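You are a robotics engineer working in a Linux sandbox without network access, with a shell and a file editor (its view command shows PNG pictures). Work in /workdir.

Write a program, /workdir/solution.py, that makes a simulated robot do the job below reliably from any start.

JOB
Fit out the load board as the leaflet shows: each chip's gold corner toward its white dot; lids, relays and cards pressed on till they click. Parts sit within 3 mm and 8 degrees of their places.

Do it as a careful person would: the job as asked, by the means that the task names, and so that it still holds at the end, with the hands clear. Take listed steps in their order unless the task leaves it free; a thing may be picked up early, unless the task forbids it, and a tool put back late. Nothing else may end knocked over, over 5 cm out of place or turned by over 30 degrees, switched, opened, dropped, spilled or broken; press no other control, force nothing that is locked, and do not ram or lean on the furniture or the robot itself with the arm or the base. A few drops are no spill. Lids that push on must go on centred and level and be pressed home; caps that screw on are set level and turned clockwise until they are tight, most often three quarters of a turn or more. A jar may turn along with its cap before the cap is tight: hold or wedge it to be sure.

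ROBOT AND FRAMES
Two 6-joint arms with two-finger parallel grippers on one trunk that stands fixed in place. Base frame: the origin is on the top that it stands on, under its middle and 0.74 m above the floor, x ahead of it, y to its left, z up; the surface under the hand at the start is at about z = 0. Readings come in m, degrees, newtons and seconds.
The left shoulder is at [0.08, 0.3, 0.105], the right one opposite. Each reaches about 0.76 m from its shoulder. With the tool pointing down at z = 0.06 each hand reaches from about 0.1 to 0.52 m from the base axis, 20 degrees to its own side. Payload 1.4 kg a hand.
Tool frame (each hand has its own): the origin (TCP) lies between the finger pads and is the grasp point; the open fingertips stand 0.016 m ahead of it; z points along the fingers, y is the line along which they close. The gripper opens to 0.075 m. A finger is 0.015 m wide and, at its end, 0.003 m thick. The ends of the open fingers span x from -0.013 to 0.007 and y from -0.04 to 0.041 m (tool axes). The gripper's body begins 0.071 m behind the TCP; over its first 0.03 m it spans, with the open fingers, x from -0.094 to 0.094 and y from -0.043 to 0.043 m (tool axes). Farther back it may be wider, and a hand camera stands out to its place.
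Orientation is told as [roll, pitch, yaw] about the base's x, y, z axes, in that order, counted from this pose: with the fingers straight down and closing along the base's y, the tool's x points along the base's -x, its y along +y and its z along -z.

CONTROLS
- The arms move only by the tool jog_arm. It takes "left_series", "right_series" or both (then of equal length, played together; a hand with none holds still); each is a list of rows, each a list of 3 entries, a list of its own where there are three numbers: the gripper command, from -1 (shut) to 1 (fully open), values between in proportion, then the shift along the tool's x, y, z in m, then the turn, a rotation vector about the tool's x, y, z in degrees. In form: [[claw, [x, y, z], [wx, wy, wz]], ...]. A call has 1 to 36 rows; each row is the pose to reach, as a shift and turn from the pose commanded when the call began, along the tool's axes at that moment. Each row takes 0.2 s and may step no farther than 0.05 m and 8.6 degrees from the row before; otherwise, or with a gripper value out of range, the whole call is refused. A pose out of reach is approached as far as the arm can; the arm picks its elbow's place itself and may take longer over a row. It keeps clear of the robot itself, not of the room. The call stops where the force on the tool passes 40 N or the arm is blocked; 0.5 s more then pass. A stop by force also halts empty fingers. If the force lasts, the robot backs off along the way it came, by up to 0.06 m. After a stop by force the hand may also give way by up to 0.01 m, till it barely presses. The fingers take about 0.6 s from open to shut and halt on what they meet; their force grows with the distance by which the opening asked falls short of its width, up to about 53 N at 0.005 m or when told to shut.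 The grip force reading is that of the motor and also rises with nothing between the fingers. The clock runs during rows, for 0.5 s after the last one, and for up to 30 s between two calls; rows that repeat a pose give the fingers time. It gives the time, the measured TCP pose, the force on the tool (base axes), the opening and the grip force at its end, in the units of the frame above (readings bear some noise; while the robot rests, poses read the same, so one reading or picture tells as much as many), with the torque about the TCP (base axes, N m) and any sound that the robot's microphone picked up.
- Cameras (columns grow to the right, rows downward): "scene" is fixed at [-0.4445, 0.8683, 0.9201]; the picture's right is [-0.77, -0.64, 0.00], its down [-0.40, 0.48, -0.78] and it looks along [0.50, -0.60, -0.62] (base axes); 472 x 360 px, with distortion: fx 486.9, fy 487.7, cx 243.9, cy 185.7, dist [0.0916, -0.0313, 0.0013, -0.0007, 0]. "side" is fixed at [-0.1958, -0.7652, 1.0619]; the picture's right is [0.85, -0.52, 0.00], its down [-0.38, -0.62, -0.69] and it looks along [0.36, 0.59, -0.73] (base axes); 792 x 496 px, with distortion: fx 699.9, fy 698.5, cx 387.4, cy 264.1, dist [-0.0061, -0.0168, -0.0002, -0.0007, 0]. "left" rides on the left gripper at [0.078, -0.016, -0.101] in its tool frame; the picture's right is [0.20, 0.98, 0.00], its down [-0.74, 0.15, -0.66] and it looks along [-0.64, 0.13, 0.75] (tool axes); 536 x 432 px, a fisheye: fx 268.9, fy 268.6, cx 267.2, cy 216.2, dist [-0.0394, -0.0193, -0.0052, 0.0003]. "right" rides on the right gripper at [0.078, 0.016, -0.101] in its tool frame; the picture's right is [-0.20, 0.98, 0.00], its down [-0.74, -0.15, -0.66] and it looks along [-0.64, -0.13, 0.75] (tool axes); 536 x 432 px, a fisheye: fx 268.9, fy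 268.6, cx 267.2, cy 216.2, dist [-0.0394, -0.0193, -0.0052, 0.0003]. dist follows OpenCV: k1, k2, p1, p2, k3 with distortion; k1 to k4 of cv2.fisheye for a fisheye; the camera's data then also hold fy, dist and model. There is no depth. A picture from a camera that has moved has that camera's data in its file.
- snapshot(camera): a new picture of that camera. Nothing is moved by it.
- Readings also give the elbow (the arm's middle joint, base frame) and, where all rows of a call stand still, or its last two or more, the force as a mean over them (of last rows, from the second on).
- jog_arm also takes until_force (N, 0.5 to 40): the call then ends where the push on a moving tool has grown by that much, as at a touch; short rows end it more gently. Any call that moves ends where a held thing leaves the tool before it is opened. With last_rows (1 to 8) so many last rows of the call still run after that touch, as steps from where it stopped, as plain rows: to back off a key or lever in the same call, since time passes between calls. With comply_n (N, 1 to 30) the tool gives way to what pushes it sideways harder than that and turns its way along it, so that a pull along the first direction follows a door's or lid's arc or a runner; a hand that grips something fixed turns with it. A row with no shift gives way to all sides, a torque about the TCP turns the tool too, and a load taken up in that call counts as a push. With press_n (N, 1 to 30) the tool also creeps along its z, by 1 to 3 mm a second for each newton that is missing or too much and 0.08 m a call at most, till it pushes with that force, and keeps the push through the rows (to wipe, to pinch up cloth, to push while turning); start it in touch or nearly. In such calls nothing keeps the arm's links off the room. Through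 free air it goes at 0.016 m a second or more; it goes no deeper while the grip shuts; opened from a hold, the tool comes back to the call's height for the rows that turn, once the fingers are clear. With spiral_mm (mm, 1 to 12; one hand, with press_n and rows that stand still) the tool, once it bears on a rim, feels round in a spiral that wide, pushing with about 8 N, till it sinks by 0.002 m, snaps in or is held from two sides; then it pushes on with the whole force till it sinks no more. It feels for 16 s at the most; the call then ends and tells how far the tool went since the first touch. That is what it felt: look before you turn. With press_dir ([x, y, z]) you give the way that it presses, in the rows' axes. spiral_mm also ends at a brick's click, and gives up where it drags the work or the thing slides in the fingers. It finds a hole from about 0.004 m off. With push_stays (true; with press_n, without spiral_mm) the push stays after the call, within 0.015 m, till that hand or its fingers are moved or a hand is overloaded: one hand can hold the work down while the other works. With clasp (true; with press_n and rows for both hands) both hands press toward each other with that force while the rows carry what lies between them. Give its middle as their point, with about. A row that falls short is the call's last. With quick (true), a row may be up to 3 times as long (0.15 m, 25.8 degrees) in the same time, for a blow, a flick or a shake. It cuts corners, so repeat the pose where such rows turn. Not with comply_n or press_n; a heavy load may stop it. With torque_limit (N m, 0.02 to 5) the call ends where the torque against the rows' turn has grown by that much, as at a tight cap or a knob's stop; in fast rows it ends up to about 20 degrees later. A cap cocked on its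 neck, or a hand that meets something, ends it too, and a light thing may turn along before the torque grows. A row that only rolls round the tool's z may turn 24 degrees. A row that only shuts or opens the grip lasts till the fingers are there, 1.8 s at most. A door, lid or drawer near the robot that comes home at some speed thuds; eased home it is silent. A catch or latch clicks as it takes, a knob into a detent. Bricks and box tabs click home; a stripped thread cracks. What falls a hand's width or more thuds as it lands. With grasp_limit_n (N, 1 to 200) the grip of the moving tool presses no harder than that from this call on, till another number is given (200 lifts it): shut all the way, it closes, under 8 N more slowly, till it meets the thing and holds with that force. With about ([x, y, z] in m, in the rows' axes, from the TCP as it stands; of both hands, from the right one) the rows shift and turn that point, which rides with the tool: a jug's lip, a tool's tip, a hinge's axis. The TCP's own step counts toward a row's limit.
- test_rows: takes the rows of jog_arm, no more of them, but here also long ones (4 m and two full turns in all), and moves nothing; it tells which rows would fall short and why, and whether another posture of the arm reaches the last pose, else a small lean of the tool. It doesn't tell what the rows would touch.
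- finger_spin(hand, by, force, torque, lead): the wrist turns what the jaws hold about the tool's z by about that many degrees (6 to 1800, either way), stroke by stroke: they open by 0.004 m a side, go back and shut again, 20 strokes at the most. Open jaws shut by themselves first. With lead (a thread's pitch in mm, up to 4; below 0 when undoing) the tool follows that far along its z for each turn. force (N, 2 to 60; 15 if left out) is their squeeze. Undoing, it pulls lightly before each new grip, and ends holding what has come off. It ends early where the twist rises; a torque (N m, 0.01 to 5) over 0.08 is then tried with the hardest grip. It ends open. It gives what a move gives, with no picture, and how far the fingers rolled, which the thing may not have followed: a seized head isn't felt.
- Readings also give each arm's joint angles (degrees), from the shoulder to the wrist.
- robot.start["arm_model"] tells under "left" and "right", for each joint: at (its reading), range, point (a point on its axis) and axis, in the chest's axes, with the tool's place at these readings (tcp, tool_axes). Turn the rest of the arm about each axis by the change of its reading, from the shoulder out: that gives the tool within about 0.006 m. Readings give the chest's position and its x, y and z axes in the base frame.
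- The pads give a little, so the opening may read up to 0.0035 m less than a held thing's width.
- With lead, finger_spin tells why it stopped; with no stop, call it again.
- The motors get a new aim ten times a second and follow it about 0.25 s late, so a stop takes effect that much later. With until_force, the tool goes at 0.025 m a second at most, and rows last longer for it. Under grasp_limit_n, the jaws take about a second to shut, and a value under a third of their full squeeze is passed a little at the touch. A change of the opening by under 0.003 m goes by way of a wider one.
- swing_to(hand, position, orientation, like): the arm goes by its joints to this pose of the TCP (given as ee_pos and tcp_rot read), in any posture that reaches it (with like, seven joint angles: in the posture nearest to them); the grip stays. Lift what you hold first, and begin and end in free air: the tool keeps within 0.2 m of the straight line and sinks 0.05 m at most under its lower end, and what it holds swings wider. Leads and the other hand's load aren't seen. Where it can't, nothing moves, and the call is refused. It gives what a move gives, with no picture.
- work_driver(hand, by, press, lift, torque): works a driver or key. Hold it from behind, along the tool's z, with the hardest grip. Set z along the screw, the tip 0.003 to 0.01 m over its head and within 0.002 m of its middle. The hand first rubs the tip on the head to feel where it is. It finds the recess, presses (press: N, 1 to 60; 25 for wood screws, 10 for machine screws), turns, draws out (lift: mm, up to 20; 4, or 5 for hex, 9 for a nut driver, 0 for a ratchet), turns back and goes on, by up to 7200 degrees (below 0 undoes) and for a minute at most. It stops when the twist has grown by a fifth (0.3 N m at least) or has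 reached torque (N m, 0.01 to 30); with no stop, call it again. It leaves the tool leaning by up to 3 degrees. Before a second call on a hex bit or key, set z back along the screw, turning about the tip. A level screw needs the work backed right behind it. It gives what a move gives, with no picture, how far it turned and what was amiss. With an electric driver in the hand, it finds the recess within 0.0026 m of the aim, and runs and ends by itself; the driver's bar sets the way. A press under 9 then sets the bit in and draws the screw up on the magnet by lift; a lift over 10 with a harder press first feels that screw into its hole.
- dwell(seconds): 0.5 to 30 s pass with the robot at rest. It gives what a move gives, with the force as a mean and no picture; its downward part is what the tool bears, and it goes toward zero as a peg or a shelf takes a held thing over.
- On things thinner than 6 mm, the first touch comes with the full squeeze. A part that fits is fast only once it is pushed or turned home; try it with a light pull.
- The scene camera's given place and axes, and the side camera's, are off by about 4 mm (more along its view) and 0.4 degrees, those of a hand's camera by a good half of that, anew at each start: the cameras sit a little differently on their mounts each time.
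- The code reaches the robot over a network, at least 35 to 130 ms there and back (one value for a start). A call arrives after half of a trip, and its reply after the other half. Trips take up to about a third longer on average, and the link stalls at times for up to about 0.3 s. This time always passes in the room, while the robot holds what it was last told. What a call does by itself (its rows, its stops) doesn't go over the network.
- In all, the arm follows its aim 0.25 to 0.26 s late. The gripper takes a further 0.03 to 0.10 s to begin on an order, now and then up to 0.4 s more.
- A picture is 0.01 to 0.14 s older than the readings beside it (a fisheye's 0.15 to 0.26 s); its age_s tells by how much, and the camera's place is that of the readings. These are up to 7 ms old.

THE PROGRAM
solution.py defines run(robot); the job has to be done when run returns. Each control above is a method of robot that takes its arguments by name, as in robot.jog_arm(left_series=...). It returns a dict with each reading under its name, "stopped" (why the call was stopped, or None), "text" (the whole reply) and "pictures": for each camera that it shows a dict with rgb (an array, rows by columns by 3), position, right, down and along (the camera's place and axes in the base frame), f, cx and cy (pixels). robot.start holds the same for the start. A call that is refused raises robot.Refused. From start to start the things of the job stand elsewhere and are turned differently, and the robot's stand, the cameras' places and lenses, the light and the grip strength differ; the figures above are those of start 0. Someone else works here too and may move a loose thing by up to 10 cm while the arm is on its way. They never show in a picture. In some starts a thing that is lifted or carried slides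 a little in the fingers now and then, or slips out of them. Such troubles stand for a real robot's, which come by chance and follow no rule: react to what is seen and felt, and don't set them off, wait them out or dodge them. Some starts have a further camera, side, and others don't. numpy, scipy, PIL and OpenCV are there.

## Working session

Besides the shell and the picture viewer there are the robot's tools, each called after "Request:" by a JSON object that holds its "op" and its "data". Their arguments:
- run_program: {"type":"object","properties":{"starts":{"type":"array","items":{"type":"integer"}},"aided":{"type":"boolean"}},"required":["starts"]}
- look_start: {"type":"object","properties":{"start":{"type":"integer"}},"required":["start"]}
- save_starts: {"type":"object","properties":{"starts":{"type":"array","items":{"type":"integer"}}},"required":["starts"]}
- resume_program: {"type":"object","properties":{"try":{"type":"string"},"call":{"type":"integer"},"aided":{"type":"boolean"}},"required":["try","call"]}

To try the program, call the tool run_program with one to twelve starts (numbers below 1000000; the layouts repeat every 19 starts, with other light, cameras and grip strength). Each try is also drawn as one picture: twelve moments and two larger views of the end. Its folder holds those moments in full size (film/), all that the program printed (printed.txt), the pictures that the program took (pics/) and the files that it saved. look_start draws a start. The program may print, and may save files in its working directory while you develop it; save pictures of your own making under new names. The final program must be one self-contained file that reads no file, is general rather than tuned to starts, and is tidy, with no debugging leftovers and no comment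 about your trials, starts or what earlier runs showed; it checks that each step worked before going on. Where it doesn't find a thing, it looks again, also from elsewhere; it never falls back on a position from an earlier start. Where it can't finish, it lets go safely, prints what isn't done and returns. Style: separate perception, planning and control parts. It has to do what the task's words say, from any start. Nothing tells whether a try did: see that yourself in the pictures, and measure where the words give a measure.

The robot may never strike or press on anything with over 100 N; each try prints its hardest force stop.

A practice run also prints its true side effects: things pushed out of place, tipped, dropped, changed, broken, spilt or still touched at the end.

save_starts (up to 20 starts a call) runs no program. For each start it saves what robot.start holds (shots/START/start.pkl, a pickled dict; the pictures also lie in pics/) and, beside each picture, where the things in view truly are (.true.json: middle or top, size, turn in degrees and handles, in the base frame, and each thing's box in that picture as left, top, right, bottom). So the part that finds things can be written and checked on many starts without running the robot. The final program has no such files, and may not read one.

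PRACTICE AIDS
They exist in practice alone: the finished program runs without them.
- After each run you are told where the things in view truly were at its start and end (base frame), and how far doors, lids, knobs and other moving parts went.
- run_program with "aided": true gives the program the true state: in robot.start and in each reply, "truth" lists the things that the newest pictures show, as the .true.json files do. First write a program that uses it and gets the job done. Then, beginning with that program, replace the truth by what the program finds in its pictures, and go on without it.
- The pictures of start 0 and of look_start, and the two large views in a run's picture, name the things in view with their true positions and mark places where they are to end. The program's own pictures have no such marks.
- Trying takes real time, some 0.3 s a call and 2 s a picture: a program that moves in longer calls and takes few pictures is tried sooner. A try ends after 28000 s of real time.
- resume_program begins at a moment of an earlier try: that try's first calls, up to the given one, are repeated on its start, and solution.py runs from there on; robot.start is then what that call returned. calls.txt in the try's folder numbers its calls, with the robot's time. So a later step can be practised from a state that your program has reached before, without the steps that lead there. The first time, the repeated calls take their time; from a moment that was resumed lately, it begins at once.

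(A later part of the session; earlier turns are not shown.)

```bash
cd /workdir; cat src/j_grasps.py src/j_touches.py
```

```text
from i_motion import *


# ======================================================================================================================
# Planning: grips, and moves of parts
# ======================================================================================================================

PAD_POINTS = lattice(np.arange(-8, 6), [0], np.arange(1.5, 16))
GRIP_SLIDES = lattice(np.arange(-6, 6.1, 1.5), [0], np.arange(-7, 7.1, 0.75))
TIP_CLEARANCE, LEAST_OVERLAP, STEEPEST = 1.2, 30, 56
RELEASE_GAP, LIFT = 6.0, 24.0
SLIGHT_TILT = 16.0
LEAST_GRIP_COST, GOOD_PLAN, DETOUR_COST, HARD_PICK = 0.35, 1.5, 1.5, 4.5
SKEWS = [turn_z(turn) @ turn_x(roll) @ turn_y(lean) for turn, roll, lean in sorted(
    lattice((0, -15, 15, -30, 30), (0, -14, 14), (0, -14, 14))[1:], key=norm)]

# frame: the tool's pose in the part's frame. skew: the turn that the closing jaws give the part, in its own frame.
Grip = namedtuple("Grip", "frame hold")
Move = namedtuple("Move", "cost hand grip opening goal skew final", defaults=(np.eye(4), False))


def lean_of(tool):
    """The angle between the fingers and straight down."""
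    return np.degrees(np.arccos(np.clip(-tool[2, 2], -1, 1)))


def centred_grips(kind):
    """The grips with the pads on the middles of two faces, at all tilts about the line of closing."""
    return [Grip(shift(z=(hold.bottom + hold.top) / 2) @ turn_z(hold.heading + flip) @ turn_y(tilt) @ pose(TOOL_DOWN)
                 @ pose(position=-PAD_MIDDLE), hold)
            for hold in kind.holds for flip in (0, 180) for tilt in np.arange(-180, 180, 7.5)]


def look_pose(tool):
    """Where the hand waits over a part to look at it."""
    return shift(z=18) @ tool @ shift(z=-32)


def tilt_of(frame):
    """By how much the fingers point aside from straight down a card that they hold by the ends of its handle."""
    return np.degrees(np.arctan2(frame[1, 2], -frame[2, 2])) if abs(frame[0, 1]) > 0.9 else 0.0


def swivelled(frame, share=1.0):
    """Such a grip, turned a share of the way to where the fingers point straight down the card."""
    return shift(z=HANDLE_MIDDLE) @ turn_x(-share * tilt_of(frame)) @ shift(z=-HANDLE_MIDDLE) @ frame


def swivel_way(seat, frame, shares):
    """Tool poses that lean a card's foot into the corner beside its slot, and swivel the card in the fingers about it."""
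    tilt = tilt_of(frame)
    return [seat @ shift(y=np.sign(tilt) * SLOT_SIDE) @ turn_x((share - 1) * tilt / 2) @ swivelled(frame, share)
            for share in shares]


def rise_over(terrain, kind, place):
    """How far a part has to be lifted to be clear of all that is round it."""
    return LIFT - 8 - min(0, terrain.clearance(apply(place, kind.shape.outline()), 12))


def posture_cost(space, tools, opening):
    """The strain of taking these tool poses, or infinity if one is out of reach or the hand's bulk is in the way."""
    cost = 0.0
    for tool in tools:
        joints = space.joints(tool)
        margin = min(joint_margin(joints), joints[2] - JOINT_LOW[2] - 5)
        room = space.bulk_clearance(joints, tool, opening) if margin > 1.5 else -1
        if room < 0:
            return np.inf
        cost = max(cost, max(0, 12 - margin) / 8 + max(0, 10 - room) / 10 + max(0, 45 - joints[2]) / 50)
    return cost + space.bad_luck(tools[0])


def finger_room(terrain, tool, openings, margins):
    """For each slide of the grip, the widest of the margins that the fingers' ends keep from things, or zero."""
    skin = np.vstack([finger_skin(opening) for opening in openings])
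    points = apply(tool, skin[skin[:, 2] > -25] + GRIP_SLIDES[:, None])
    return np.max([margin * (terrain.clearance(points, margin) >= TIP_CLEARANCE) for margin in margins], 0)


def overlap_cost(grip):
    """For each slide of the grip, how poorly the pads cover the faces."""
    hold = grip.hold
    points = apply(turn_z(-hold.heading) @ grip.frame, PAD_POINTS + GRIP_SLIDES[:, None])[..., [0, 2]]
    points -= (0, (hold.bottom + hold.top) / 2)
    half = np.array([hold.length, hold.top - hold.bottom]) / 2
    covered = np.clip(half + 0.5 - abs(points), 0, 1).prod(-1)
    area = covered.sum(1)
    off_centre = abs((points * covered[..., None]).sum(1) / (area[:, None] + 1e-6)) @ (0.12, 0.06)
    overhang = np.maximum(0, -points[..., 1].min(1) - half[1] + TIP_CLEARANCE)
    return np.where(area < LEAST_OVERLAP, np.inf, 60 / (area + 1e-6) + off_centre + 0.25 * overhang)


def stages(kind, spot, lies):
    """The poses in which a part may be set down at a spot."""
    return [resting(kind, turn_z(heading) @ lie, *spot[:2]) for lie in lies for heading in range(0, 360, 45)
            if heading < 360 / kind.symmetry or abs(lie[2, 2]) < 0.99]


def placing_cost(space, kind, grip, place):
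    """How hard it is to bring a part that is held in a certain way to a place."""
    tool = shift(z=2) @ place @ grip.frame
    if lean_of(tool) > STEEPEST + 8:
        return np.inf
    tools = [tool, shift(z=rise_over(space.terrain, kind, place)) @ tool]
    return (lean_of(tool) / 28) ** 2 + posture_cost(space, tools, grip.hold.width + RELEASE_GAP)


def refuge(space, kind, grip, spots):
    """The nearest good pose in which to set a held part down, or None. A card may be left to lie down from a lean."""
    lies = (kind.lies[0], turn_x(50)) if kind in CARDS else kind.lies[:3]
    for spot in spots:
        cost, _, place = min((placing_cost(space, kind, grip, place), index, place)
                             for index, place in enumerate(stages(kind, spot, lies)))
        if cost < 6:
            return place
    return None


class Stance:
    """A pose at which a part is taken or set down, and how hard it is to get there with each grip."""

    def __init__(self, planner, place, taking):
        self.planner, self.pose, self.taking = planner, place, taking
        self.rise = rise_over(planner.terrain, planner.kind, place)
        leans = np.degrees(np.arccos(np.clip(-planner.directions @ place[2, :3], -1, 1)))
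        self.lean_costs = np.where(leans < STEEPEST, (leans / (45 if taking else 28)) ** 2, np.inf)
        self.strains = {}

    def tool(self, frame):
        return self.pose @ frame

    def passage(self, frame):
        """The poses that the tool has to take here."""
        tool = shift(z=2) @ self.tool(frame)
        return [tool, shift(z=self.rise + 2) @ tool] + [look_pose(tool)] * self.taking

    def strain(self, hand, number):
        if (hand, number) not in self.strains:
            grip = self.planner.grips[number]
            self.strains[hand, number] = posture_cost(self.planner.spaces[hand], self.passage(grip.frame), grip.hold.width + 12)
        return self.strains[hand, number]


class SlotStance(Stance):
    """A card's seat. A card that is held aslant is first swivelled in the fingers."""

    def __init__(self, planner, place):
        super().__init__(planner, place, False)
        tilts = np.array([abs(tilt_of(grip.frame)) for grip in planner.grips])
        swivel_costs = np.where(tilts < 2 * STEEPEST - 10, 0.3 + (tilts / 100) ** 2, np.inf)
        self.lean_costs = np.where(tilts > SLIGHT_TILT, swivel_costs, self.lean_costs)

    def tool(self, frame):
        return self.pose @ (swivelled(frame) if abs(tilt_of(frame)) > SLIGHT_TILT else frame)

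    def passage(self, frame):
        way = swivel_way(self.pose, frame, (0, 0.5)) if abs(tilt_of(frame)) > SLIGHT_TILT else []
        return super().passage(frame) + way + [shift(z=self.rise) @ tool for tool in way[:1]]


class FreeAir:
    """A stance that suits every grip."""

    pose, lean_costs = None, 0.0

    @staticmethod
    def tool(frame):
        return shift(z=900) @ frame

    @staticmethod
    def strain(hand, number):
        return 0.0


class Planner:
    """Finds how to take one part where it lies and bring it to a seat."""

    def __init__(self, spaces, kind, place, seat):
        self.spaces, self.kind = spaces, kind
        self.terrain = next(iter(spaces.values())).terrain
        self.grips = centred_grips(kind)
        self.directions = np.array([grip.frame[:3, 2] for grip in self.grips])
        self.start = Stance(self, place, True)
        self.seats = [SlotStance(self, seat @ twin) if kind in CARDS else Stance(self, seat @ twin, False)
                      for twin in twins(kind)[:2]]
        self.pick_cost = self.cost_of_taking(self.start)
        self.direct = self.best_move(self.start, self.seats) if self.pick_cost < np.inf else None

    def fitted(self, hand, grip, start, goal):
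        """Slides a grip to where it holds best while the fingers have room at both ends of the move."""
        width, best = grip.hold.width, Move(np.inf, hand, grip, 0, goal.pose)
        room = finger_room(self.terrain, goal.tool(grip.frame), (width, width + RELEASE_GAP), (1, 2, 3))
        costs = grip.hold.cost + overlap_cost(grip) + np.array([np.inf, 0.5, 0.2, 0])[room]
        for gap, gap_cost in ((16, 0), (10, 0.3), (6, 0.8)):
            if costs.min() + gap_cost < best.cost:
                room = finger_room(self.terrain, start.tool(grip.frame), (width + 2, width + gap), (1, 2, 3))
                total = costs + gap_cost + np.array([np.inf, 1.2, 0.4, 0])[room]
                if total.min() < best.cost:
                    slid = grip._replace(frame=grip.frame @ pose(position=GRIP_SLIDES[total.argmin()]))
                    best = Move(total.min(), hand, slid, width + gap, goal.pose)
        return best

    def best_move(self, start, goals, limit=np.inf):
        """The cheapest move under the limit from one stance to any of the others, or None."""
        best = None
        for bound, number, index in sorted((cost, number, index) for index, goal in enumerate(goals)
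                                           for number, cost in enumerate(start.lean_costs + goal.lean_costs)):
            if bound + LEAST_GRIP_COST >= limit:
                break
            goal = goals[index]
            first, second = (goal, start) if goal in self.seats else (start, goal)
            strain, hand = min((first.strain(hand, number) + second.strain(hand, number)
                                if first.strain(hand, number) < limit else np.inf, hand) for hand in self.spaces)
            if bound + strain + LEAST_GRIP_COST < limit:
                move = self.fitted(hand, self.grips[number], start, goal)
                if bound + strain + move.cost < limit:
                    limit = bound + strain + move.cost
                    best = move._replace(cost=limit, final=goal in self.seats)
        return best

    def cost_of_taking(self, stance):
        move = self.best_move(stance, [FreeAir])
        return move.cost if move else np.inf

    def promise(self):
        """A rough cost by which to choose among like parts."""
        return self.direct.cost if self.direct else 10 + min(self.pick_cost, 10)

    def useful_lies(self):
        """A card is only ever laid flat, and any other part stays upright if it is."""
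        return self.kind.lies[:1 if self.kind in CARDS or self.start.pose[2, 2] > 0.9 else 3]

    def by_stage(self, groups, limit):
        """The first move of the cheapest way under the limit that leads over one of the stages, or None."""
        best, patience = None, 3
        for group in groups:
            if limit < GOOD_PLAN or not patience:
                break
            for stage in group:
                onward = self.best_move(Stance(self, stage, True), self.seats, limit - LEAST_GRIP_COST / 2)
                there = onward and self.best_move(self.start, [Stance(self, stage, False)], 2 * (limit - onward.cost))
                if there:
                    best, limit = there, onward.cost + there.cost / 2
            patience -= limit < np.inf
        return best

    def fetching(self, spots):
        """A move that just brings a part nearer, if need be with jaws that meet it askew, or None."""
        middle = pose(position=self.kind.shape.middle())
        for turn in [np.eye(4)] + (SKEWS if self.kind.shape.radius() < 28 else []):
            skew = middle @ turn @ invert(middle)
            start = Stance(self, self.start.pose @ skew, True)
            if self.cost_of_taking(start) == np.inf:
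                continue
            for spot in spots:
                goals = [Stance(self, stage, False) for stage in stages(self.kind, spot, self.useful_lies())]
                move = self.best_move(start, goals, 2 * HARD_PICK)
                if move:
                    return move._replace(skew=skew)
        return None

    def next_move(self, spots, perches, detours):
        """The part's next move, into its seat or to a spot or perch on the way there, or None."""
        move = self.direct
        if self.pick_cost < np.inf:
            groups = [perches] + [stages(self.kind, spot, self.useful_lies()) for spot in spots]
            move = self.by_stage(groups, move.cost - DETOUR_COST * (1 + detours) if move else np.inf) or move
        return move or self.fetching(spots)
from j_grasps import *


# ======================================================================================================================
# Planning: pressing and dragging with the fingertips
# ======================================================================================================================

FINGERTIP = np.array([TIP_INNER, TIP_OUTER, (-8.5, 0, 15), (-8.5, 2.7, 15), TIP_BACK])
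DRAGS = np.array([length * np.array([cos(heading), sin(heading), 0])
                  for length in (35, 65, 95) for heading in range(0, 360, 30)])

# tool: the tool's pose when the fingertips touch the part. way: how far they then draw it.
Touch = namedtuple("Touch", "cost hand tool opening way")


def orientations(leans):
    """Tool orientations with the fingers leaning by these angles, to all sides."""
    return [turn_z(side) @ turn_y(lean) @ turn_z(heading - side) @ pose(TOOL_DOWN)
            for lean in leans for side in range(0, 360 if lean else 1, 30) for heading in range(0, 360, 30)]


def touching(orientation, point, opening):
    """The tool pose that sets the fingers' lowest corners on a point."""
    corners = apply(orientation, np.vstack([finger_points(FINGERTIP, side, opening) for side in (-1, 1)]))
    return pose(position=point - corners[corners[:, 2] < corners[:, 2].min() + 1.2].mean(0)) @ orientation


def touch_cost(space, tools, opening):
    skin = finger_skin(opening)
    if min(space.terrain.clearance(apply(tool, skin[skin[:, 2] > -25]), 2) for tool in tools) < TIP_CLEARANCE:
        return np.inf
    return (lean_of(tools[0]) / 30) ** 2 + posture_cost(space, tools + [shift(z=LIFT) @ tool for tool in tools], opening)


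def plan_press(spaces, kind, place):
    """How to press straight down on a part that stands in its seat, or None."""
    top = apply(place, (0, 0, kind.shape.vertices()[:, 2].max()))
    opening = 2 * kind.bore + 8 if kind.bore else 0.0
    for leans in ((0,), (10, 20)):
        tools = [touching(orientation, top, opening) for orientation in orientations(leans)]
        options = [Touch(touch_cost(space, [tool], opening), hand, tool, opening, np.zeros(3))
                   for hand, space in spaces.items() for tool in tools]
        best = min(options, key=lambda touch: touch.cost)
        if best.cost < np.inf:
            return best
    return None


def top_points(kind, place):
    """A few points on a lying part's highest faces, well apart and away from their rims."""
    own = Terrain(np.zeros(MAP_CELLS.shape[:2]), [(kind.shape, place)])
    middle = apply(place, kind.shape.middle())
    points = middle + flat_offsets(30, 1.5)
    points[:, 2] = own.height(points)
    level = own.height(points[:, None] + flat_offsets(4, 4) * 1.1).min(1) > points[:, 2].max() - 1.5
    points = points[level & (norm((points - middle)[:, :2]) >= (kind.bore and kind.bore + 5))]
    chosen = []
    for point in points[np.argsort(norm(points - middle))]:
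        if all(norm(point - other) > 16 for other in chosen):
            chosen.append(point)
    return chosen


def slides_freely(terrain, kind, place, way):
    """Whether a part meets nothing on a way that it does not already rest on."""
    outline = apply(place, kind.shape.outline())
    allowed = np.maximum(terrain.height(outline, 5), np.maximum(3, outline[:, 2] - 2))
    return all((terrain.height(outline + share * way, 3) <= allowed).all() for share in np.linspace(0.15, 1.1, 9))


def plan_drag(planner, spots):
    """How to draw a part that is hard to take to where it is easier, or None."""
    kind, place, spaces = planner.kind, planner.start.pose, planner.spaces
    starts = [Touch(touch_cost(space, [tool], 0.0), hand, tool, 0.0, None)
              for point in top_points(kind, place) for hand, space in spaces.items()
              if norm(point - arm_base(hand)) < 640
              for tool in (touching(orientation, point, 0.0) for orientation in orientations((0, 14, 26, 35, 42)))]
    starts = sorted((touch for touch in starts if touch.cost < np.inf), key=lambda touch: touch.cost)

    def hardship(way):
        there = pose(position=way) @ place
        astray = min((norm((spot - there[:3, 3])[:2]) for spot in spots), default=0.0)
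        return min(planner.cost_of_taking(Stance(planner, there, True)), 2 * HARD_PICK) + astray / 150 + norm(way) / 200

    ways = [way for way in DRAGS if starts and slides_freely(planner.terrain, kind, place, way)]
    best, limit = None, hardship(np.zeros(3)) + 0.3
    for cost, way in sorted(((hardship(way), way) for way in ways), key=lambda option: option[0]):
        for touch in starts[:60]:
            if cost + touch.cost / 4 >= limit:
                break
            tools = [pose(position=share * way) @ touch.tool for share in (0, 0.55, 1.1)]
            total = cost + touch_cost(spaces[touch.hand], tools, 0.0) / 4
            if total < limit:
                best, limit = touch._replace(cost=total, way=way), total
    return best


def plan_action(planner, spots, tray, detours):
    """The next move or drag of a part, or None."""
    homes = [tray @ home for home in CHIP.homes] if planner.kind is CHIP and tray is not None else []
    perches = [place for place in homes if planner.terrain.height(place[:3, 3]) < PEDESTAL_TOP + 2]
    drag = plan_drag(planner, spots) if HARD_PICK < planner.pick_cost < np.inf and detours < 3 else None
    return drag or planner.next_move(spots, perches, detours) or plan_drag(planner, spots)
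```

```bash
cd /workdir; cat src/k_arm.py src/i_motion.py src/h_terrain.py
```

```text
from j_touches import *


# ======================================================================================================================
# Control: one arm
# ======================================================================================================================

JOINT_STIFFNESS = np.array([80, 80, 80, 10, 10, 10]) * 1000 * np.radians(1) ** 2
JOINT_FRICTION = np.array([0.2, 0.5, 0.38, 0.22, 0.32, 0.34])
JOINT_PLAY = np.array([0.1, 0, 0, 0, 0, 0])


class Stopped(Exception):
    """A move ended early."""


def read_tool(reply, hand):
    rotation = Rotation.from_euler("xyz", reply[hand + "_tcp_rot"], degrees=True).as_matrix() @ TOOL_DOWN
    return pose(rotation, 1000 * np.array(reply[hand + "_ee_pos"]))


def read_mount(reply, hand):
    picture = reply["pictures"][hand]
    axes = Rotation.from_matrix(np.array([picture["right"], picture["down"], picture["along"]]).T).as_matrix()
    return invert(read_tool(reply, hand)) @ pose(axes, 1000 * np.array(picture["position"]))


class Lag:
    """By how much each joint trails its command, either way. What is learnt of it holds only close by."""

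    def __init__(self):
        self.extra = {1: np.zeros(6), -1: np.zeros(6)}

    def expected(self, directions, moves):
        extra = np.where(directions > 0, self.extra[1], self.extra[-1])
        return JOINT_FRICTION * directions + extra * np.exp(-abs(moves) / 2)

    def learn(self, lags, directions, moves):
        for way, extra in self.extra.items():
            extra *= np.exp(-abs(moves) / 2)
            extra += 0.7 * (directions == way) * (np.clip(lags - way * JOINT_FRICTION, -0.6, 0.6) - extra)


class Arm:
    """Moves one arm to true poses, making up for its errors and its friction."""

    def __init__(self, robot, hand, calibration):
        self.robot, self.hand, self.calibration = robot, hand, calibration
        self.reply, self.lag = robot.start, Lag()
        self.readings = inverse_kinematics(hand, read_tool(robot.start, hand))
        self.command, self.swing_side = None, 0.0
        self.opening_asked, self.table_colour, self.sounds = FULL_OPENING, TABLE_RGB, ""

    @property
    def tool(self):
        return self.calibration.tool(self.hand, self.readings, self.swing_side)

    @property
    def joints(self):
        """The readings, with the first joint's play taken out."""
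        return self.readings - JOINT_PLAY * self.swing_side

    @property
    def opening(self):
        return 1000 * self.reply[self.hand + "_width"]

    def _take(self, reply):
        readings = inverse_kinematics(self.hand, read_tool(reply, self.hand))
        self.swing_side = np.clip(self.swing_side + (readings[0] - self.readings[0]) / JOINT_PLAY[0], -1, 1)
        self.reply, self.readings = reply, readings
        self.sounds += reply["text"]

    def rest(self):
        """Commands the pose that the arm has, so that the command is known and the arm pushes on nothing."""
        tool = forward_kinematics(self.hand, self.readings)
        orientation = Rotation.from_matrix(tool[:3, :3] @ TOOL_DOWN).as_euler("xyz", degrees=True)
        self.command = self.readings.copy()
        self._take(self.robot.swing_to(hand=self.hand, position=(tool[:3, 3] / 1000).tolist(),
                                       orientation=orientation.tolist()))

    def send(self, commands, **options):
        """Plays joint commands as rows."""
        if self.command is None:
            self.rest()
        commands = [posture for pair in zip([self.command] + commands, commands)
                    for posture in postures_between(self.hand, pair, 46, 8.2)]
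        claw = float(np.clip(2 * self.opening_asked / FULL_OPENING - 1, -1, 1))
        for first in range(0, len(commands), 36):
            back = invert(forward_kinematics(self.hand, self.command))
            twists = [to_twist(back @ forward_kinematics(self.hand, joints)) for joints in commands[first:first + 36]]
            rows = [[claw, (twist[:3] / 1000).tolist(), np.degrees(twist[3:]).tolist()] for twist in twists]
            try:
                self._take(self.robot.jog_arm(**{self.hand + "_series": rows}, **options))
            except self.robot.Refused as refusal:
                raise Stopped(f"a move was refused: {refusal}") from refusal
            self.command = commands[first:first + 36][-1]
            if self.reply["stopped"] or "out of reach" in self.reply["text"]:
                self.command = None
                raise Stopped(self.reply["stopped"] or "out of reach")

    def follow(self, way, free=True, **options):
        """Takes the joints through a list of postures, leading each by the lag to be expected."""
        if self.command is None:
            self.rest()
        start, previous, command = self.readings, self.joints, self.command
        commands, directions = [], np.zeros(6)
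        for joints in way:
            moving = abs(joints - previous) > 0.04
            directions = np.where(moving, np.sign(joints - previous), directions)
            previous = np.where(moving, joints, previous)
            ahead = joints + JOINT_PLAY * directions + self.lag.expected(directions, joints - start)
            command = np.where(directions != 0, ahead, np.clip(command, joints - JOINT_FRICTION, joints + JOINT_FRICTION))
            commands.append(command)
        self.send(commands + [command], **options)
        self.lag.learn(self.command - self.readings, directions * free, self.readings - start)

    def straight(self, *tools, step=12.0, **options):
        """Moves the tool in straight lines through true poses."""
        way = []
        for start, end in zip((self.tool, *tools), tools):
            count = int(max(norm(end[:3, 3] - start[:3, 3]) / step, angle_between(start, end) / 5)) + 1
            way += [self.calibration.joints(self.hand, blend(start, end, share)) for share in np.linspace(0, 1, count + 1)[1:]]
        self.follow([np.clip(joints, JOINT_LOW - 1, JOINT_HIGH + 1) for joints in way], **options)

    def settle(self, tool, tolerance, tries=2):
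        """Corrects what is left of an error after a move."""
        for _ in range(tries):
            if norm(self.tool[:3, 3] - tool[:3, 3]) > tolerance:
                self.straight(tool)

    def push(self, point, force):
        """Shifts the command by so much that the soft joints push with this much more force at a point."""
        torques = np.r_[force, np.cross(point, force)] @ joint_twists(self.hand, self.readings)
        self.send([self.command + share * torques / JOINT_STIFFNESS for share in (0.5, 1, 1)])

    def relax(self):
        """Takes the command back to where the arm is."""
        self.follow([self.joints], free=False)

    def feel_round(self, direction, force, width):
        """Presses on in a direction and feels for a hole in a spiral."""
        try:
            self.send([self.command] * 2, press_n=force, spiral_mm=width, press_dir=(direction @ self.tool[:3, :3]).tolist())
        except Stopped:
            pass
        self.rest()

    def set_opening(self, opening, **options):
        self.opening_asked = opening
        if self.command is None:
            self.rest()
        self.send([self.command] * 2, **options)

    def look(self):
        picture = self.robot.snapshot(camera=self.hand)["pictures"][self.hand]
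        view = self.calibration.locate(View(picture, self.hand, self.readings, self.swing_side, self.opening))
        colour = table_colour(view)
        view.table_colour = self.table_colour = self.table_colour if colour is None else colour
        return view
from h_terrain import *


# ======================================================================================================================
# Planning: collision checks and ways through free air
# ======================================================================================================================

FINGER_LEVELS = np.array([16, 13, 10, 6, 2, -4, -12, -20, -30, -40, -50, -60, -70.0])
FINGER_BACKS = np.interp(-FINGER_LEVELS, (-16, -11.7, 25, 55, 70), (-8.5, -10.5, -42, -92, -94))
FINGER_THICKNESSES = np.interp(-FINGER_LEVELS, (-16, 12, 49, 70), (3, 7.6, 23, 26))
FINGER_SKIN = np.array([(x, y, z) for z, back, thickness in zip(FINGER_LEVELS, FINGER_BACKS, FINGER_THICKNESSES)
                        for x in np.linspace(back, 6.5, 6 if z > 0 else 9) for y in (0.8, thickness)])
BODY_SKIN = np.vstack([lattice(np.linspace(-94, 8, 7), np.linspace(-43, 43, 6), (-71, -100)),
                       lattice((-76, -44, -12), (-32, 0, 32), (-125, -150))])
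CAMERA_AXES = np.array([(-0.2, 0.98, 0), (-0.74, -0.15, -0.66), (-0.64, -0.13, 0.75)])
CAMERA_SKIN = np.vstack([(78, 16, -101) + lattice((-18, 0, 18), (-18, 0, 18), (0, -30)) @ CAMERA_AXES,
                         lattice((25, 50), (-5, 25), (-120,))])
CAMERA_MIDDLE, CAMERA_RADIUS = np.array([84, 20.6, -131.6]), 17.0
BALL = unit(np.vstack([np.eye(3), -np.eye(3), lattice((-1, 1), (-1, 1), (-1, 1))]))

TRAVEL_HEIGHT = 38.0

# The room that the robot keeps free round its own parts.
ARM_FOOT, LINK_RADIUS = np.array([42.0, 112, 60]), 48.5
POST_AXIS, POST_RADIUS, POST_FOOT_RADIUS = np.array([(36.0, 0, 10), (-113, 0, 400)]), 26.0, 40.0


def finger_skin(opening):
    return np.vstack([finger_points(FINGER_SKIN, side, opening) for side in (-1, 1)])


def arm_skin(hand, joints):
    """Points on the wrist's motors and the forearm."""
    _, elbow, forearm_end, wrist = arm_points(hand, joints)
    outward = (turn_z(joints[0]) @ turn_y(sum(joints[1:4]) - 180))[:3, 0]
    middles = np.array([wrist, wrist + 55 * outward, forearm_end, (forearm_end + elbow) / 2])
    return (middles[:, None] + 42 * BALL).reshape(-1, 3)


def distance_to_segment(points, start, end):
    share = np.clip((points - start) @ (end - start) / np.sum((end - start) ** 2), 0, 1)
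    return norm(points - start - share[:, None] * (end - start))


def robot_clearance(hand, joints, points):
    """How far points that ride with the tool, the camera and the forearm keep from the rest of the robot."""
    tool, chain = forward_kinematics(hand, joints), arm_points(hand, joints)
    balls = apply(tool, np.vstack([points, CAMERA_MIDDLE * (1, -SIDES[hand], 1)]))
    radii = np.r_[np.zeros(len(points)), CAMERA_RADIUS]
    base, other = arm_base(hand), arm_base(hand) * (1, -1, 1)
    gaps = [distance_to_segment(balls, *chain[:2]) - radii - LINK_RADIUS]
    gaps += [(abs(balls - middle * (1, 1, 0)) - ARM_FOOT).max(1) - radii for middle in (base, other)]
    balls, radii = np.vstack([balls, chain[1:], chain[1:3].mean(0)]), np.r_[radii, [36] * 4]
    gaps += [distance_to_segment(balls, *POST_AXIS) - radii - POST_RADIUS,
             distance_to_segment(balls, other * (1, 1, 0), other * (1, 1, 4)) - radii - LINK_RADIUS - 12,
             np.hypot(np.maximum(0, norm(balls[:, :2]) - POST_FOOT_RADIUS),
                      np.maximum(0, balls[:, 2] - POST_FOOT_HEIGHT)) - radii - 15]
    return min(gap.min() for gap in gaps)


class Space:
    """Tells where one hand may go."""

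    def __init__(self, hand, calibration, terrain, mishaps):
        self.hand, self.calibration, self.terrain, self.mishaps = hand, calibration, terrain, mishaps

    def bad_luck(self, tool):
        """An extra cost for poses near those at which something went wrong."""
        return sum(2.0 for other in self.mishaps if norm(tool[:3, 3] - other[:3, 3]) < 20 and angle_between(tool, other) < 10)

    def joints(self, tool):
        return self.calibration.joints(self.hand, tool)

    def tool(self, joints):
        return self.calibration.tool(self.hand, joints)

    def bulk_clearance(self, joints, tool, opening):
        """The room left round everything but the fingers' ends."""
        fingers = finger_skin(opening)
        bulk = np.vstack([BODY_SKIN, CAMERA_SKIN * (1, -SIDES[self.hand], 1), fingers[fingers[:, 2] < -25]])
        return min(self.terrain.clearance(apply(tool, bulk), 5) - 3,
                   self.terrain.clearance(arm_skin(self.hand, joints), 12) - 3,
                   robot_clearance(self.hand, joints, np.vstack([BODY_SKIN, fingers])))

    def travel_clearance(self, joints, opening, load):
        tool = self.tool(joints)
        ends = apply(tool, np.vstack([finger_skin(opening), load]))
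        return min(self.bulk_clearance(joints, tool, opening) - 5, self.terrain.clearance(ends, 12) - 12,
                   ends[:, 2].min() - TRAVEL_HEIGHT)

    def raised(self, joints, height, radius=np.inf):
        """A posture like this one with the TCP that high, and the wrist no farther out than the radius."""
        tool = forward_kinematics(self.hand, joints)
        outward = turn_z(joints[0])[:3, 0]
        excess = max(0, (arm_points(self.hand, joints)[3] - arm_base(self.hand)) @ outward - radius)
        for pull in np.arange(excess, excess + 200, 10):
            higher = inverse_kinematics(self.hand, shift(z=max(0, height - tool[2, 3])) @ pose(position=-pull * outward) @ tool)
            if higher[2] > JOINT_LOW[2] + 6:
                break
        return np.clip(higher, JOINT_LOW, JOINT_HIGH)

    def route(self, start, goal, opening, load=np.zeros((0, 3))):
        """The postures along the lowest clear way between two postures, or along the clearest if none is clear."""
        slack = [min(0, self.travel_clearance(joints, opening, load)) for joints in (start, goal)]
        ends = [forward_kinematics(self.hand, joints)[:3, 3] for joints in (start, goal)]
        best, best_clearance = None, -np.inf
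        for height, radius in [(0, np.inf), *lattice((85, 105, 130, 160, 200), (np.inf, 330, 250))]:
            corners = [start, self.raised(start, height, radius), self.raised(goal, height, radius), goal]
            way = postures_between(self.hand, corners)
            clearance = np.inf
            for joints in way:
                spot = forward_kinematics(self.hand, joints)[:3, 3]
                allowance = min([0] + [room - 1 for room, end in zip(slack, ends) if norm((spot - end)[:2]) < 14])
                clearance = min(clearance, self.travel_clearance(joints, opening, load) - allowance)
                if clearance <= best_clearance:
                    break
            if clearance > best_clearance:
                best, best_clearance = way, clearance
            if clearance >= 0:
                break
        return best, best_clearance


def postures_between(hand, corners, step=22.0, turn=6.5):
    """Straight runs of the joints from corner to corner, cut into small steps."""
    way = []
    for start, end in zip(corners, corners[1:]):
        tools = [forward_kinematics(hand, start + share * (end - start)) for share in np.linspace(0, 1, 7)]
        length = max(max(norm(a[:3, 3] - b[:3, 3]) / step, angle_between(a, b) / turn) for a, b in zip(tools, tools[1:]))
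        way += [start + share * (end - start) for share in np.linspace(0, 1, int(np.ceil(6 * length - 1e-3)) + 1)[1:]]
    return way or [corners[-1]]


def parked_joints(hand):
    return np.array([55.0 * SIDES[hand], -5, 103, 60, 0, 0])


def viewpoints(hand):
    """Postures from which a hand's camera overlooks the table."""
    for swing, (shoulder, elbow, pitch), roll, spin in itertools.product(
            range(-100, 101, 20), ((-18, 107, 80), (-15, 92, 78), (2, 92, 80), (5, 76, 76), (22, 72, 78)),
            (-20, 0, 20), (-75, -35, 0, 35, 75)):
        yield np.array([swing, shoulder, elbow, pitch, roll, spin], float)
from g_finder import *


# ======================================================================================================================
# Perception: what is in the way
# ======================================================================================================================

HULL_LEVELS = np.array([2.0, 8, 15, 24, 34, 46, 60, 75])
UNKNOWN_HEIGHT = 85.0
LEAFLET_SLOPE = 1.9
BASE_PLATE, POST_FOOT_HEIGHT = (50, 114), 46.0


def silhouette(view, things, grow):
    """A mask of the pixels that the given things cover."""
    mask = np.zeros(view.zones.shape, np.uint8)
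    for shape, place in things:
        for corners in shape.corners:
            around = np.vstack([corners, (corners[:, None] + corners[None, ::3]).reshape(-1, 3) / 2])
            pixels = view.project(apply(place, around))
            if (norm(pixels - view.centre) < IMAGE_CIRCLE).any():
                cv2.fillConvexPoly(mask, cv2.convexHull(pixels.round().astype(np.int32)), 1)
    return cv2.dilate(mask, np.ones((2 * grow + 1,) * 2, np.uint8))


def leaflet_heights(paper):
    """Each leaflet leans back from its foot, the straight front edge of a large patch of paper."""
    heights = np.zeros(paper.shape)
    rows, columns = np.indices(paper.shape)
    count, labels = cv2.connectedComponents(cv2.morphologyEx(paper.astype(np.uint8), cv2.MORPH_OPEN, np.ones((9, 9))))
    for patch in (labels == label for label in range(1, count)):
        across = np.flatnonzero(patch.any(0))
        front = patch.argmax(0)[across]
        if len(across) > 30:
            slope = np.clip(np.median(front[25:] - front[:-25]) / 25, -0.4, 0.4)
            offset = np.median(front - slope * across)
            foot = across[abs(front - offset - slope * across) < 3]
            depth = rows - offset - slope * columns
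            along = columns + slope * depth
            within = (along > foot.min(initial=999) - 1.5) & (along < foot.max(initial=0) + 1.5)
            heights = np.maximum(heights, within * LEAFLET_SLOPE * MAP_STEP * (depth + 1))
    return heights


class Surroundings:
    """Carves out the room over the table: a point seen against the bare table is free."""

    def __init__(self):
        self.free = np.zeros((len(HULL_LEVELS), *MAP_CELLS.shape[:2]), np.float32)
        self.taken, self.seen = np.zeros_like(self.free), np.zeros(MAP_CELLS.shape[:2], bool)

    def add(self, view, known):
        table = likeness(view, "table", cv2.GaussianBlur(view.rgb, (0, 0), 0.8)) > 0.5
        verdict = np.select([view.zones > 0, table, silhouette(view, known, 3) == 0], [0, 1, 2], 3).astype(np.uint8)
        distances = norm(MAP_CELLS - view.eye)
        near = distances < 620
        weights = (400 / distances[near]) ** 2
        for level, height in reversed(list(enumerate(HULL_LEVELS))):
            seen = lookup(verdict, view.project(MAP_CELLS[near] + (0, 0, height)), cv2.INTER_NEAREST)
            self.free[level][near] += weights * (seen == 1)
            self.taken[level][near] += weights * (seen == 2)
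        self.seen[near] |= seen > 0

    def bare(self):
        """The cells that are known to be bare table."""
        return self.free[0] > self.taken[0]

    def open_area(self):
        """The cells with a fair share of bare table round them."""
        return cv2.blur(self.bare().astype(np.float32), (21, 21)) > 0.2

    def heights(self, board):
        blocked = (self.taken > 4.0 * self.free) | ~self.seen
        heights = np.where(blocked.all(0), UNKNOWN_HEIGHT, np.r_[0, HULL_LEVELS[1:]][blocked.argmin(0)])
        heights *= cv2.morphologyEx(blocked[0].astype(np.uint8), cv2.MORPH_OPEN, np.ones((2, 2), np.uint8))
        rows, columns = np.nonzero(cv2.erode(self.bare().astype(np.uint8), np.ones((5, 5), np.uint8)))
        on_table = np.zeros(heights.shape, bool)
        on_table[max(0, rows.min() - 1):, max(0, columns.min() - 1):columns.max() + 2] = True
        for hand in SIDES:
            heights[(abs(MAP_CELLS - arm_base(hand))[..., :2] < BASE_PLATE).all(-1)] = 0
        by_post = norm(MAP_CELLS) < 75
        heights[by_post] = np.minimum(heights[by_post], POST_FOOT_HEIGHT)
        behind = MAP_CELLS[..., 0] - board[0, 3]
        paper = (self.taken[0] > self.free[0]) & on_table & (behind > 150) & (behind < 370)
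        return np.maximum(heights * on_table, leaflet_heights(paper))


def assumed_heights():
    """A cautious guess at the surroundings, before they have been seen."""
    return np.maximum(70.0, LEAFLET_SLOPE * (MAP_CELLS[..., 0] - 430))


class Terrain:
    """The height of everything on the table, in cells of a millimetre."""

    def __init__(self, heights, things):
        size = np.array(heights.shape[::-1]) * MAP_STEP
        self.origin = MAP_CELLS[0, 0, :2] - (MAP_STEP - 1) / 2
        self.maps = {0: cv2.resize((4 * heights).astype(np.int16), tuple(size), interpolation=cv2.INTER_NEAREST)}
        solids = [apply(place, corners) for shape, place in things for corners in shape.corners]
        drawn = np.zeros_like(self.maps[0])
        for corners in sorted(solids, key=lambda corners: corners[:, 2].max()):
            outline = cv2.convexHull((8 * (corners[:, :2] - self.origin)[:, ::-1]).round().astype(np.int32))
            cv2.fillConvexPoly(drawn, outline, int(4 * corners[:, 2].max()), shift=3)
        np.maximum(self.maps[0], drawn, out=self.maps[0])

    def height(self, points, margin=0):
        """The greatest height within a margin of each point."""
        if margin not in self.maps:
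            self.maps[margin] = cv2.dilate(self.maps[0], np.ones((2 * margin + 1,) * 2, np.uint8))
        cells = np.clip((points[..., :2] - self.origin + 0.5).astype(int), 0, np.array(self.maps[0].shape) - 1)
        return self.maps[margin][cells[..., 0], cells[..., 1]] / 4

    def clearance(self, points, margin):
        return (points[..., 2] - self.height(points, margin)).min(-1)


def free_spots(surroundings, terrain, board, count):
    """Spots of bare table with room round them, spread out from the board."""
    bare = cv2.erode(surroundings.bare().astype(np.uint8), np.ones((19, 19), np.uint8))
    spots = MAP_CELLS[::3, ::3][bare[::3, ::3] > 0]
    spots = spots[(terrain.height(spots, 42) < 3) & (terrain.height(spots, 80) < 50) & (spots[:, 0] > 90)]
    chosen = []
    for spot in spots[np.argsort(norm(spots - board[:3, 3]))]:
        if len(chosen) < count and all(norm(spot - other) > 70 for other in chosen):
            chosen.append(spot)
    return chosen
```

```bash
cd /workdir; cat src/c_kit.py src/b_robot.py
```

```text
from b_robot import *


# ======================================================================================================================
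# The kit and the leaflet's steps
# ======================================================================================================================
# The board's frame lies in the middle of its top, x away from the robot. A part's frame lies in the middle of its
# underside and is parallel to the board's when the part is seated.

BOARD_SIZE = np.array([123.5, 249.5])
BOARD_TOP, TRAY_TOP = 14.3, 14.0
SITE_X, SITES_Y, PIN_Y, PIN_TOP = -26.0, (44.0, -44.0), 22.0, 30.0
SOCKET_X, SOCKETS_Y, SOCKET_TOP = 40.0, (57.0, 19.0, -19.0, -57.0), 8.3
SLOTS_Y, SLOT_TOP, SLOT_SIDE = (108.0, -108.0), 11.5, 5.95
HANDLE_MIDDLE = 41.7
TRAY_SLOTS = ((74, 42), (74, -42))
TRAY_HOLES = ((26, 60), (26, -60))
TRAY_POCKETS = ((-72, 60), (-72, 20), (-72, -20), (-72, -60))
TRAY_PEDESTALS, PEDESTAL_TOP = ((-18, 24), (-18, -24)), 22.0


def board_shape():
    shape = Shape(3.0)
    shape.solid(0, 0, *BOARD_SIZE, -3.6, 0)
    shape.rectangle(0, 0, 0, *BOARD_SIZE)
    shape.solid(0, 0, 133.3, 261.0, -BOARD_TOP, -3.6)
    shape.rectangle(0, 0, -3.6, 133.3, 261.0)
    for y in SITES_Y:
        shape.rectangle(SITE_X, y, 0, 22.1, 22.1)
        shape.rectangle(SITE_X, y, 0, 44.6, 58.8, drawn=True)
        shape.circle(SITE_X - 28, y + 25.1, 0, 3.1)
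        for side in (-1, 1):
            shape.rod(SITE_X, y + side * PIN_Y, 2.5, 0, PIN_TOP)
    for y in SOCKETS_Y:
        shape.box(SOCKET_X, y, 17.95, 22.8, 0, SOCKET_TOP)
        shape.rectangle(SOCKET_X, y, SOCKET_TOP, 8.6, 14.85)
    for y in SLOTS_Y:
        shape.box(0, y, 67.7, 2 * SLOT_SIDE, 0, SLOT_TOP)
        shape.rectangle(0, y, SLOT_TOP, 56.7, 3.0)
    return shape


def tray_shape():
    shape = Shape(3.5)
    shape.box(0, 0, 183.6, 163.6, 0, TRAY_TOP)
    for x, y in TRAY_SLOTS:
        shape.rectangle(x, y, TRAY_TOP, 2.6, 58)
    for x, y in TRAY_HOLES:
        shape.circle(x, y, TRAY_TOP, 9.7)
    for x, y in TRAY_POCKETS:
        shape.rectangle(x, y, TRAY_TOP, 9.5, 15.5)
    for x, y in TRAY_PEDESTALS:
        shape.solid(x, y, 16, 16, TRAY_TOP, PEDESTAL_TOP - 0.5)
    return shape


def with_pin_holes(shape, top):
    for side in (-1, 1):
        shape.circle(0, side * PIN_Y, top, 2.8)
    return shape


def block_shape():
    shape = Shape(1.8)
    shape.box(0, 0, 41.75, 55.9, 0.15, 9.8)
    shape.box(0, 0, 19.75, 19.75, 9.8, 16.55)
    return with_pin_holes(shape, 9.8)


def nest_shape():
    shape, (wide, long, top, floor, pocket, mouth, channel) = Shape(1.8), (20.93, 27.93, 12.8, 3.66, 13.95, 15.74, 10.92)
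    shape.solid(0, 0, 2 * wide, 2 * long, 0.3, floor)
    shape.rectangle(0, 0, 0.3, 2 * wide, 2 * long)
    shape.rectangle(0, 0, floor, 21.5, 21.5)
    for side in (-1, 1):
        shape.solid(0, side * (long + pocket + 1) / 2, 2 * wide, long - pocket - 1, 0.3, top)
        rim, foot = ([(wide, channel), (inner, channel), (inner, inner), (-inner, inner), (-inner, channel), (-wide, channel)]
                     for inner in (mouth, pocket))
        shape.loop([(x, side * y, top) for x, y in [(wide, long), *rim, (-wide, long)]])
        for start, end in zip(foot, foot[1:]):
            shape.line((start[0], side * start[1], floor), (end[0], side * end[1], floor))
        shape.line((side * wide, -channel, floor), (side * wide, channel, floor))
        for end in (-1, 1):
            shape.solid(end * (pocket + wide) / 2, side * (channel + long) / 2, wide - pocket, long - channel, 0.3, top)
            shape.line((end * wide, side * long, 0.3), (end * wide, side * long, top))
            shape.line((end * wide, side * channel, floor), (end * wide, side * channel, top))
    return with_pin_holes(shape, top)


def chip_shape():
    shape = Shape(1.5)
    for size, bottom, top, edge in ((26.9, 0, 1.5, 0), (25.55, 1.5, 5, 5)):
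        shape.solid(0, 0, size, size, bottom, top)
        shape.rectangle(0, 0, edge, size, size)
    shape.rectangle(4.0, -1.4, 5, 8.5, 19.4)
    shape.line((-1.05, 12.7, 5), (-12.7, 1.05, 5))
    return shape


def lid_shape():
    shape = Shape(1.8)
    shape.box(0, 0, 41.8, 56.0, 0.3, 8.7)
    shape.circle(0, 0, 8.7, 9.33)
    return with_pin_holes(shape, 8.7)


def sink_shape():
    shape = Shape(1.5)
    shape.cylinder(0, 0, 16.05, 11.9, 28)
    shape.rod(0, 0, 8.5, 0, 11.9)
    return shape


def relay_shape():
    shape = Shape(1.5)
    shape.box(0, 0, 15.6, 20.6, 8.4, 29.8)
    shape.solid(0, 0, 7.6, 13.6, 0, 8.4)
    shape.rectangle(0, 0, 0.2, 7.6, 13.6)
    return shape


def card_shape():
    shape = Shape(1.8)
    shape.box(0, 0, 55.9, 10.5, 36.35, 47)
    shape.box(0, 0, 56, 1.6, 0, 36.35)
    for x, y in lattice((-12.1, 12.1), (-1.5, 1.5)):
        shape.box(x, y, 12.8, 1.35, 16.8, 28)
    return shape


def finger_shape():
    """The outlines of the open fingers, in the tool frame."""
    shape = Shape(3.0)
    for side in (-1, 1):
        for ends in ((TIP_INNER, TIP_OUTER), (TIP_OUTER, KNUCKLE), (KNUCKLE, FINGER_SHOULDER), (TIP_BACK, FINGER_BACK),
                     (TIP_INNER, FINGER_FRONT)):
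            shape.line(*finger_points(ends, side, FULL_OPENING))
    return shape


BOARD, TRAY, FINGERS = board_shape(), tray_shape(), finger_shape()

# A way to hold a part: the jaws close along its y turned by heading, on two faces of that width and length that reach
# from bottom to top. Of two ways, the one with the lower cost is preferred.
Hold = namedtuple("Hold", "heading width length bottom top cost")

# symmetry: how many turns about z leave the part the same. lies: the ways it may lie on the table, likeliest first.
# homes: its places on the tray. entry: the height over the board at which it meets its seat's rim or pins.
# bore: the radius of a hole through its middle.
Kind = namedtuple("Kind", "name colour shape symmetry lies homes holds entry clicks bore", defaults=(0.0,))
Step = namedtuple("Step", "name kind seat base")

UPRIGHT, OVERTURNED, ON_SIDE, ON_END = np.eye(4), turn_x(180), turn_y(90), turn_x(90)
ROUND = 12


def plate(name, colour, shape, top, clicks):
    return Kind(name, colour, shape, 2, (UPRIGHT, OVERTURNED, ON_SIDE, ON_END), (),
                (Hold(0, 56, 42, 0, top, 0.0), Hold(90, 42, 56, 0, top, 0.2)), PIN_TOP, clicks)


def relay(colour):
    return Kind(colour + " relay", colour, relay_shape(), 2, (UPRIGHT, ON_SIDE, ON_END, OVERTURNED),
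                tuple(shift(x, y, 6) for x, y in TRAY_POCKETS),
                (Hold(0, 21, 16, 8, 30, 0.0), Hold(90, 16, 21, 8, 30, 0.0)), SOCKET_TOP, True)


def card(colour):
    return Kind(colour + " card", colour + " or gold", card_shape(), 2, (turn_x(82.3), OVERTURNED, ON_SIDE),
                tuple(shift(x, y, 4.5) @ turn_z(90) for x, y in TRAY_SLOTS),
                (Hold(90, 56, 10.5, 36.4, 47, 0.0), Hold(0, 10.5, 56, 36.4, 47, 0.0)), SLOT_TOP, True)


BLOCK = plate("contact block", "tan", block_shape(), 10, False)
NEST = plate("chip nest", "blue", nest_shape(), 13, False)._replace(holds=(Hold(0, 56, 42, 0, 13, 0.0),))
LID = plate("socket lid", "black", lid_shape(), 9, True)._replace(bore=9.3)
CHIP = Kind("chip", "black or gold", chip_shape(), 1, (UPRIGHT, OVERTURNED),
            tuple(shift(x, y, PEDESTAL_TOP) @ turn_z(heading) for x, y in TRAY_PEDESTALS for heading in (0, 90, 180, 270)),
            (Hold(0, 27, 27, -2.5, 5, 0.0), Hold(90, 27, 27, -2.5, 5, 0.0)), 23.0, False)
SINK = Kind("heat sink", "white", sink_shape(), ROUND, (UPRIGHT, OVERTURNED, ON_SIDE),
            tuple(shift(x, y, 4) for x, y in TRAY_HOLES),
            tuple(Hold(heading, 32, 8, 12, 28, 0.0) for heading in range(0, 180, 30)), 32.0, False)
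ORANGE_RELAY, WHITE_RELAY = relay("orange"), relay("white")
CARDS = (card("red"), card("yellow"))


def leaflet_steps():
    """The steps in the leaflet's order; a step's base is the step that it builds on."""
    steps, below = [], (None, None)
    for kind, height in ((BLOCK, 0.0), (NEST, 10.0), (CHIP, 16.8), (LID, 23.0), (SINK, 22.0)):
        names = [f"{kind.name} on site {number}" for number in (1, 2)]
        steps += [Step(name, kind, shift(SITE_X, y, height), base) for name, y, base in zip(names, SITES_Y, below)]
        below = names
    for number, (kind, y) in enumerate(zip((ORANGE_RELAY, WHITE_RELAY, ORANGE_RELAY, ORANGE_RELAY), SOCKETS_Y), 1):
        steps.append(Step(f"{kind.name} in K{number}", kind, shift(SOCKET_X, y, 0.3), None))
    for number, (kind, y) in enumerate(zip(CARDS, SLOTS_Y), 1):
        steps.append(Step(f"{kind.name} in J{number}", kind, shift(0, y, 1.5), None))
    return steps


STEPS = leaflet_steps()
KINDS = list({step.kind.name: step.kind for step in STEPS}.values())


def twins(kind):
    """The turns that leave a part the same."""
    return [turn_z(360 * index / kind.symmetry) for index in range(kind.symmetry)]


def resting(kind, turn, x, y, floor=0.0):
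    """The pose of a part that lies turned in this way with its middle over a spot."""
    place = turn @ pose(position=-kind.shape.middle())
    return shift(x, y, floor + 0.15 - apply(place, kind.shape.vertices())[:, 2].min()) @ place
from a_geometry import *


# ======================================================================================================================
# The robot's build
# ======================================================================================================================

SIDES = {"left": 1, "right": -1}
SHOULDER_OUT, UPPER_ARM, FOREARM, FOREARM_BEND, WRIST_LINK = 20.0, 264.0, 252.2, 13.76, 74.0
WRIST_TO_TCP = np.array([44.0, 0.0, 166.4])
JOINT_LOW = np.array([-135.0, -80.0, 22.0, -87.0, -86.0, -116.0])
JOINT_HIGH = np.array([135.0, 112.0, 172.0, 87.0, 86.0, 116.0])
FULL_OPENING = 75.0
PAD_MIDDLE = np.array([-2.5, 0, 10.0])

# A finger's corners in the tool frame, with y counted outward from its pad.
TIP_INNER, TIP_OUTER, TIP_BACK = (5.4, 0.0, 15.6), (5.3, 2.7, 15.9), (-9.8, -0.16, 11.7)
KNUCKLE, FINGER_SHOULDER, FINGER_BACK = (5.47, 7.52, -11.98), (5.57, 22.91, -49.03), (-41.82, 1.52, -25.24)
FINGER_FRONT = (6.07, 3.01, -53.6)
FINGER_PIECES = (
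    np.array([TIP_INNER, TIP_OUTER, (-8.5, 0, 15), (-8.5, 2.7, 15), KNUCKLE, (5.7, 1, -12), (-31, 1, -12)]),
    np.array([KNUCKLE, (5.7, 1, -12), (-31, 1, -12), FINGER_SHOULDER, (5.6, 25, -64), (6, 2.5, -64), (-70, 2.5, -57)]),
)


def arm_base(hand):
    return np.array([60.0, 300.0 * SIDES[hand], 105.0])


def arm_points(hand, joints):
    """Shoulder, elbow, the forearm's end and the wrist, for joints (swing, shoulder, elbow, pitch, roll, spin)."""
    swing, shoulder, elbow, pitch = joints[:4]
    leans = np.array([90, shoulder, shoulder + elbow - FOREARM_BEND, shoulder + elbow + pitch])
    lengths = np.array([SHOULDER_OUT, UPPER_ARM, FOREARM, WRIST_LINK])
    out, up = np.cumsum(lengths * sin(leans)), np.cumsum(lengths * cos(leans))
    return arm_base(hand) + np.c_[out * cos(swing), out * sin(swing), up]


def forward_kinematics(hand, joints):
    wrist = turn_z(joints[0]) @ turn_y(sum(joints[1:4]) - 180) @ turn_x(joints[4]) @ turn_z(joints[5])
    rotation = wrist[:3, :3] @ TOOL_DOWN
    return pose(rotation, arm_points(hand, joints)[3] + rotation @ WRIST_TO_TCP)


def inverse_kinematics(hand, tool):
    """The joints that give a tool pose, or those of the stretched arm if it is too far."""
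    wrist = tool[:3, 3] - tool[:3, :3] @ WRIST_TO_TCP - arm_base(hand)
    swing = np.degrees(np.arctan2(wrist[1], wrist[0]))
    local = turn_z(-swing)[:3, :3] @ tool[:3, :3] @ TOOL_DOWN
    lean, roll, spin = np.degrees([np.arctan2(local[0, 2], local[2, 2]), np.arcsin(np.clip(-local[1, 2], -1, 1)),
                                   np.arctan2(local[1, 0], local[1, 1])])
    out, up = norm(wrist[:2]) - SHOULDER_OUT + WRIST_LINK * sin(lean), wrist[2] + WRIST_LINK * cos(lean)
    bend = np.degrees(np.arccos(np.clip(
        (out ** 2 + up ** 2 - UPPER_ARM ** 2 - FOREARM ** 2) / (2 * UPPER_ARM * FOREARM), -1, 1)))
    shoulder = np.degrees(np.arctan2(out, up) - np.arctan2(FOREARM * sin(bend), UPPER_ARM + FOREARM * cos(bend)))
    elbow = bend + FOREARM_BEND
    return np.array([swing, shoulder, elbow, lean + 180 - shoulder - elbow, roll, spin])


def joint_margin(joints):
    return min((joints - JOINT_LOW).min(), (JOINT_HIGH - joints).min())


def joint_twists(hand, joints):
    """What a degree of each joint does to the tool, as columns of twists in the world's axes."""
    swung = turn_z(joints[0])
    leant = swung @ turn_y(sum(joints[1:4]) - 180)
    axes = np.array([swung[:3, 2], *[swung[:3, 1]] * 3, leant[:3, 0], (leant @ turn_x(joints[4]))[:3, 2]])
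    pivots = np.vstack([arm_base(hand), arm_points(hand, joints)[[0, 1, 2, 3, 3]]])
    return np.radians(np.c_[np.cross(pivots, axes), axes].T)


def finger_points(corners, side, opening):
    return (np.asarray(corners, float) + (0, opening / 2, 0)) * (1, side, 1)
```

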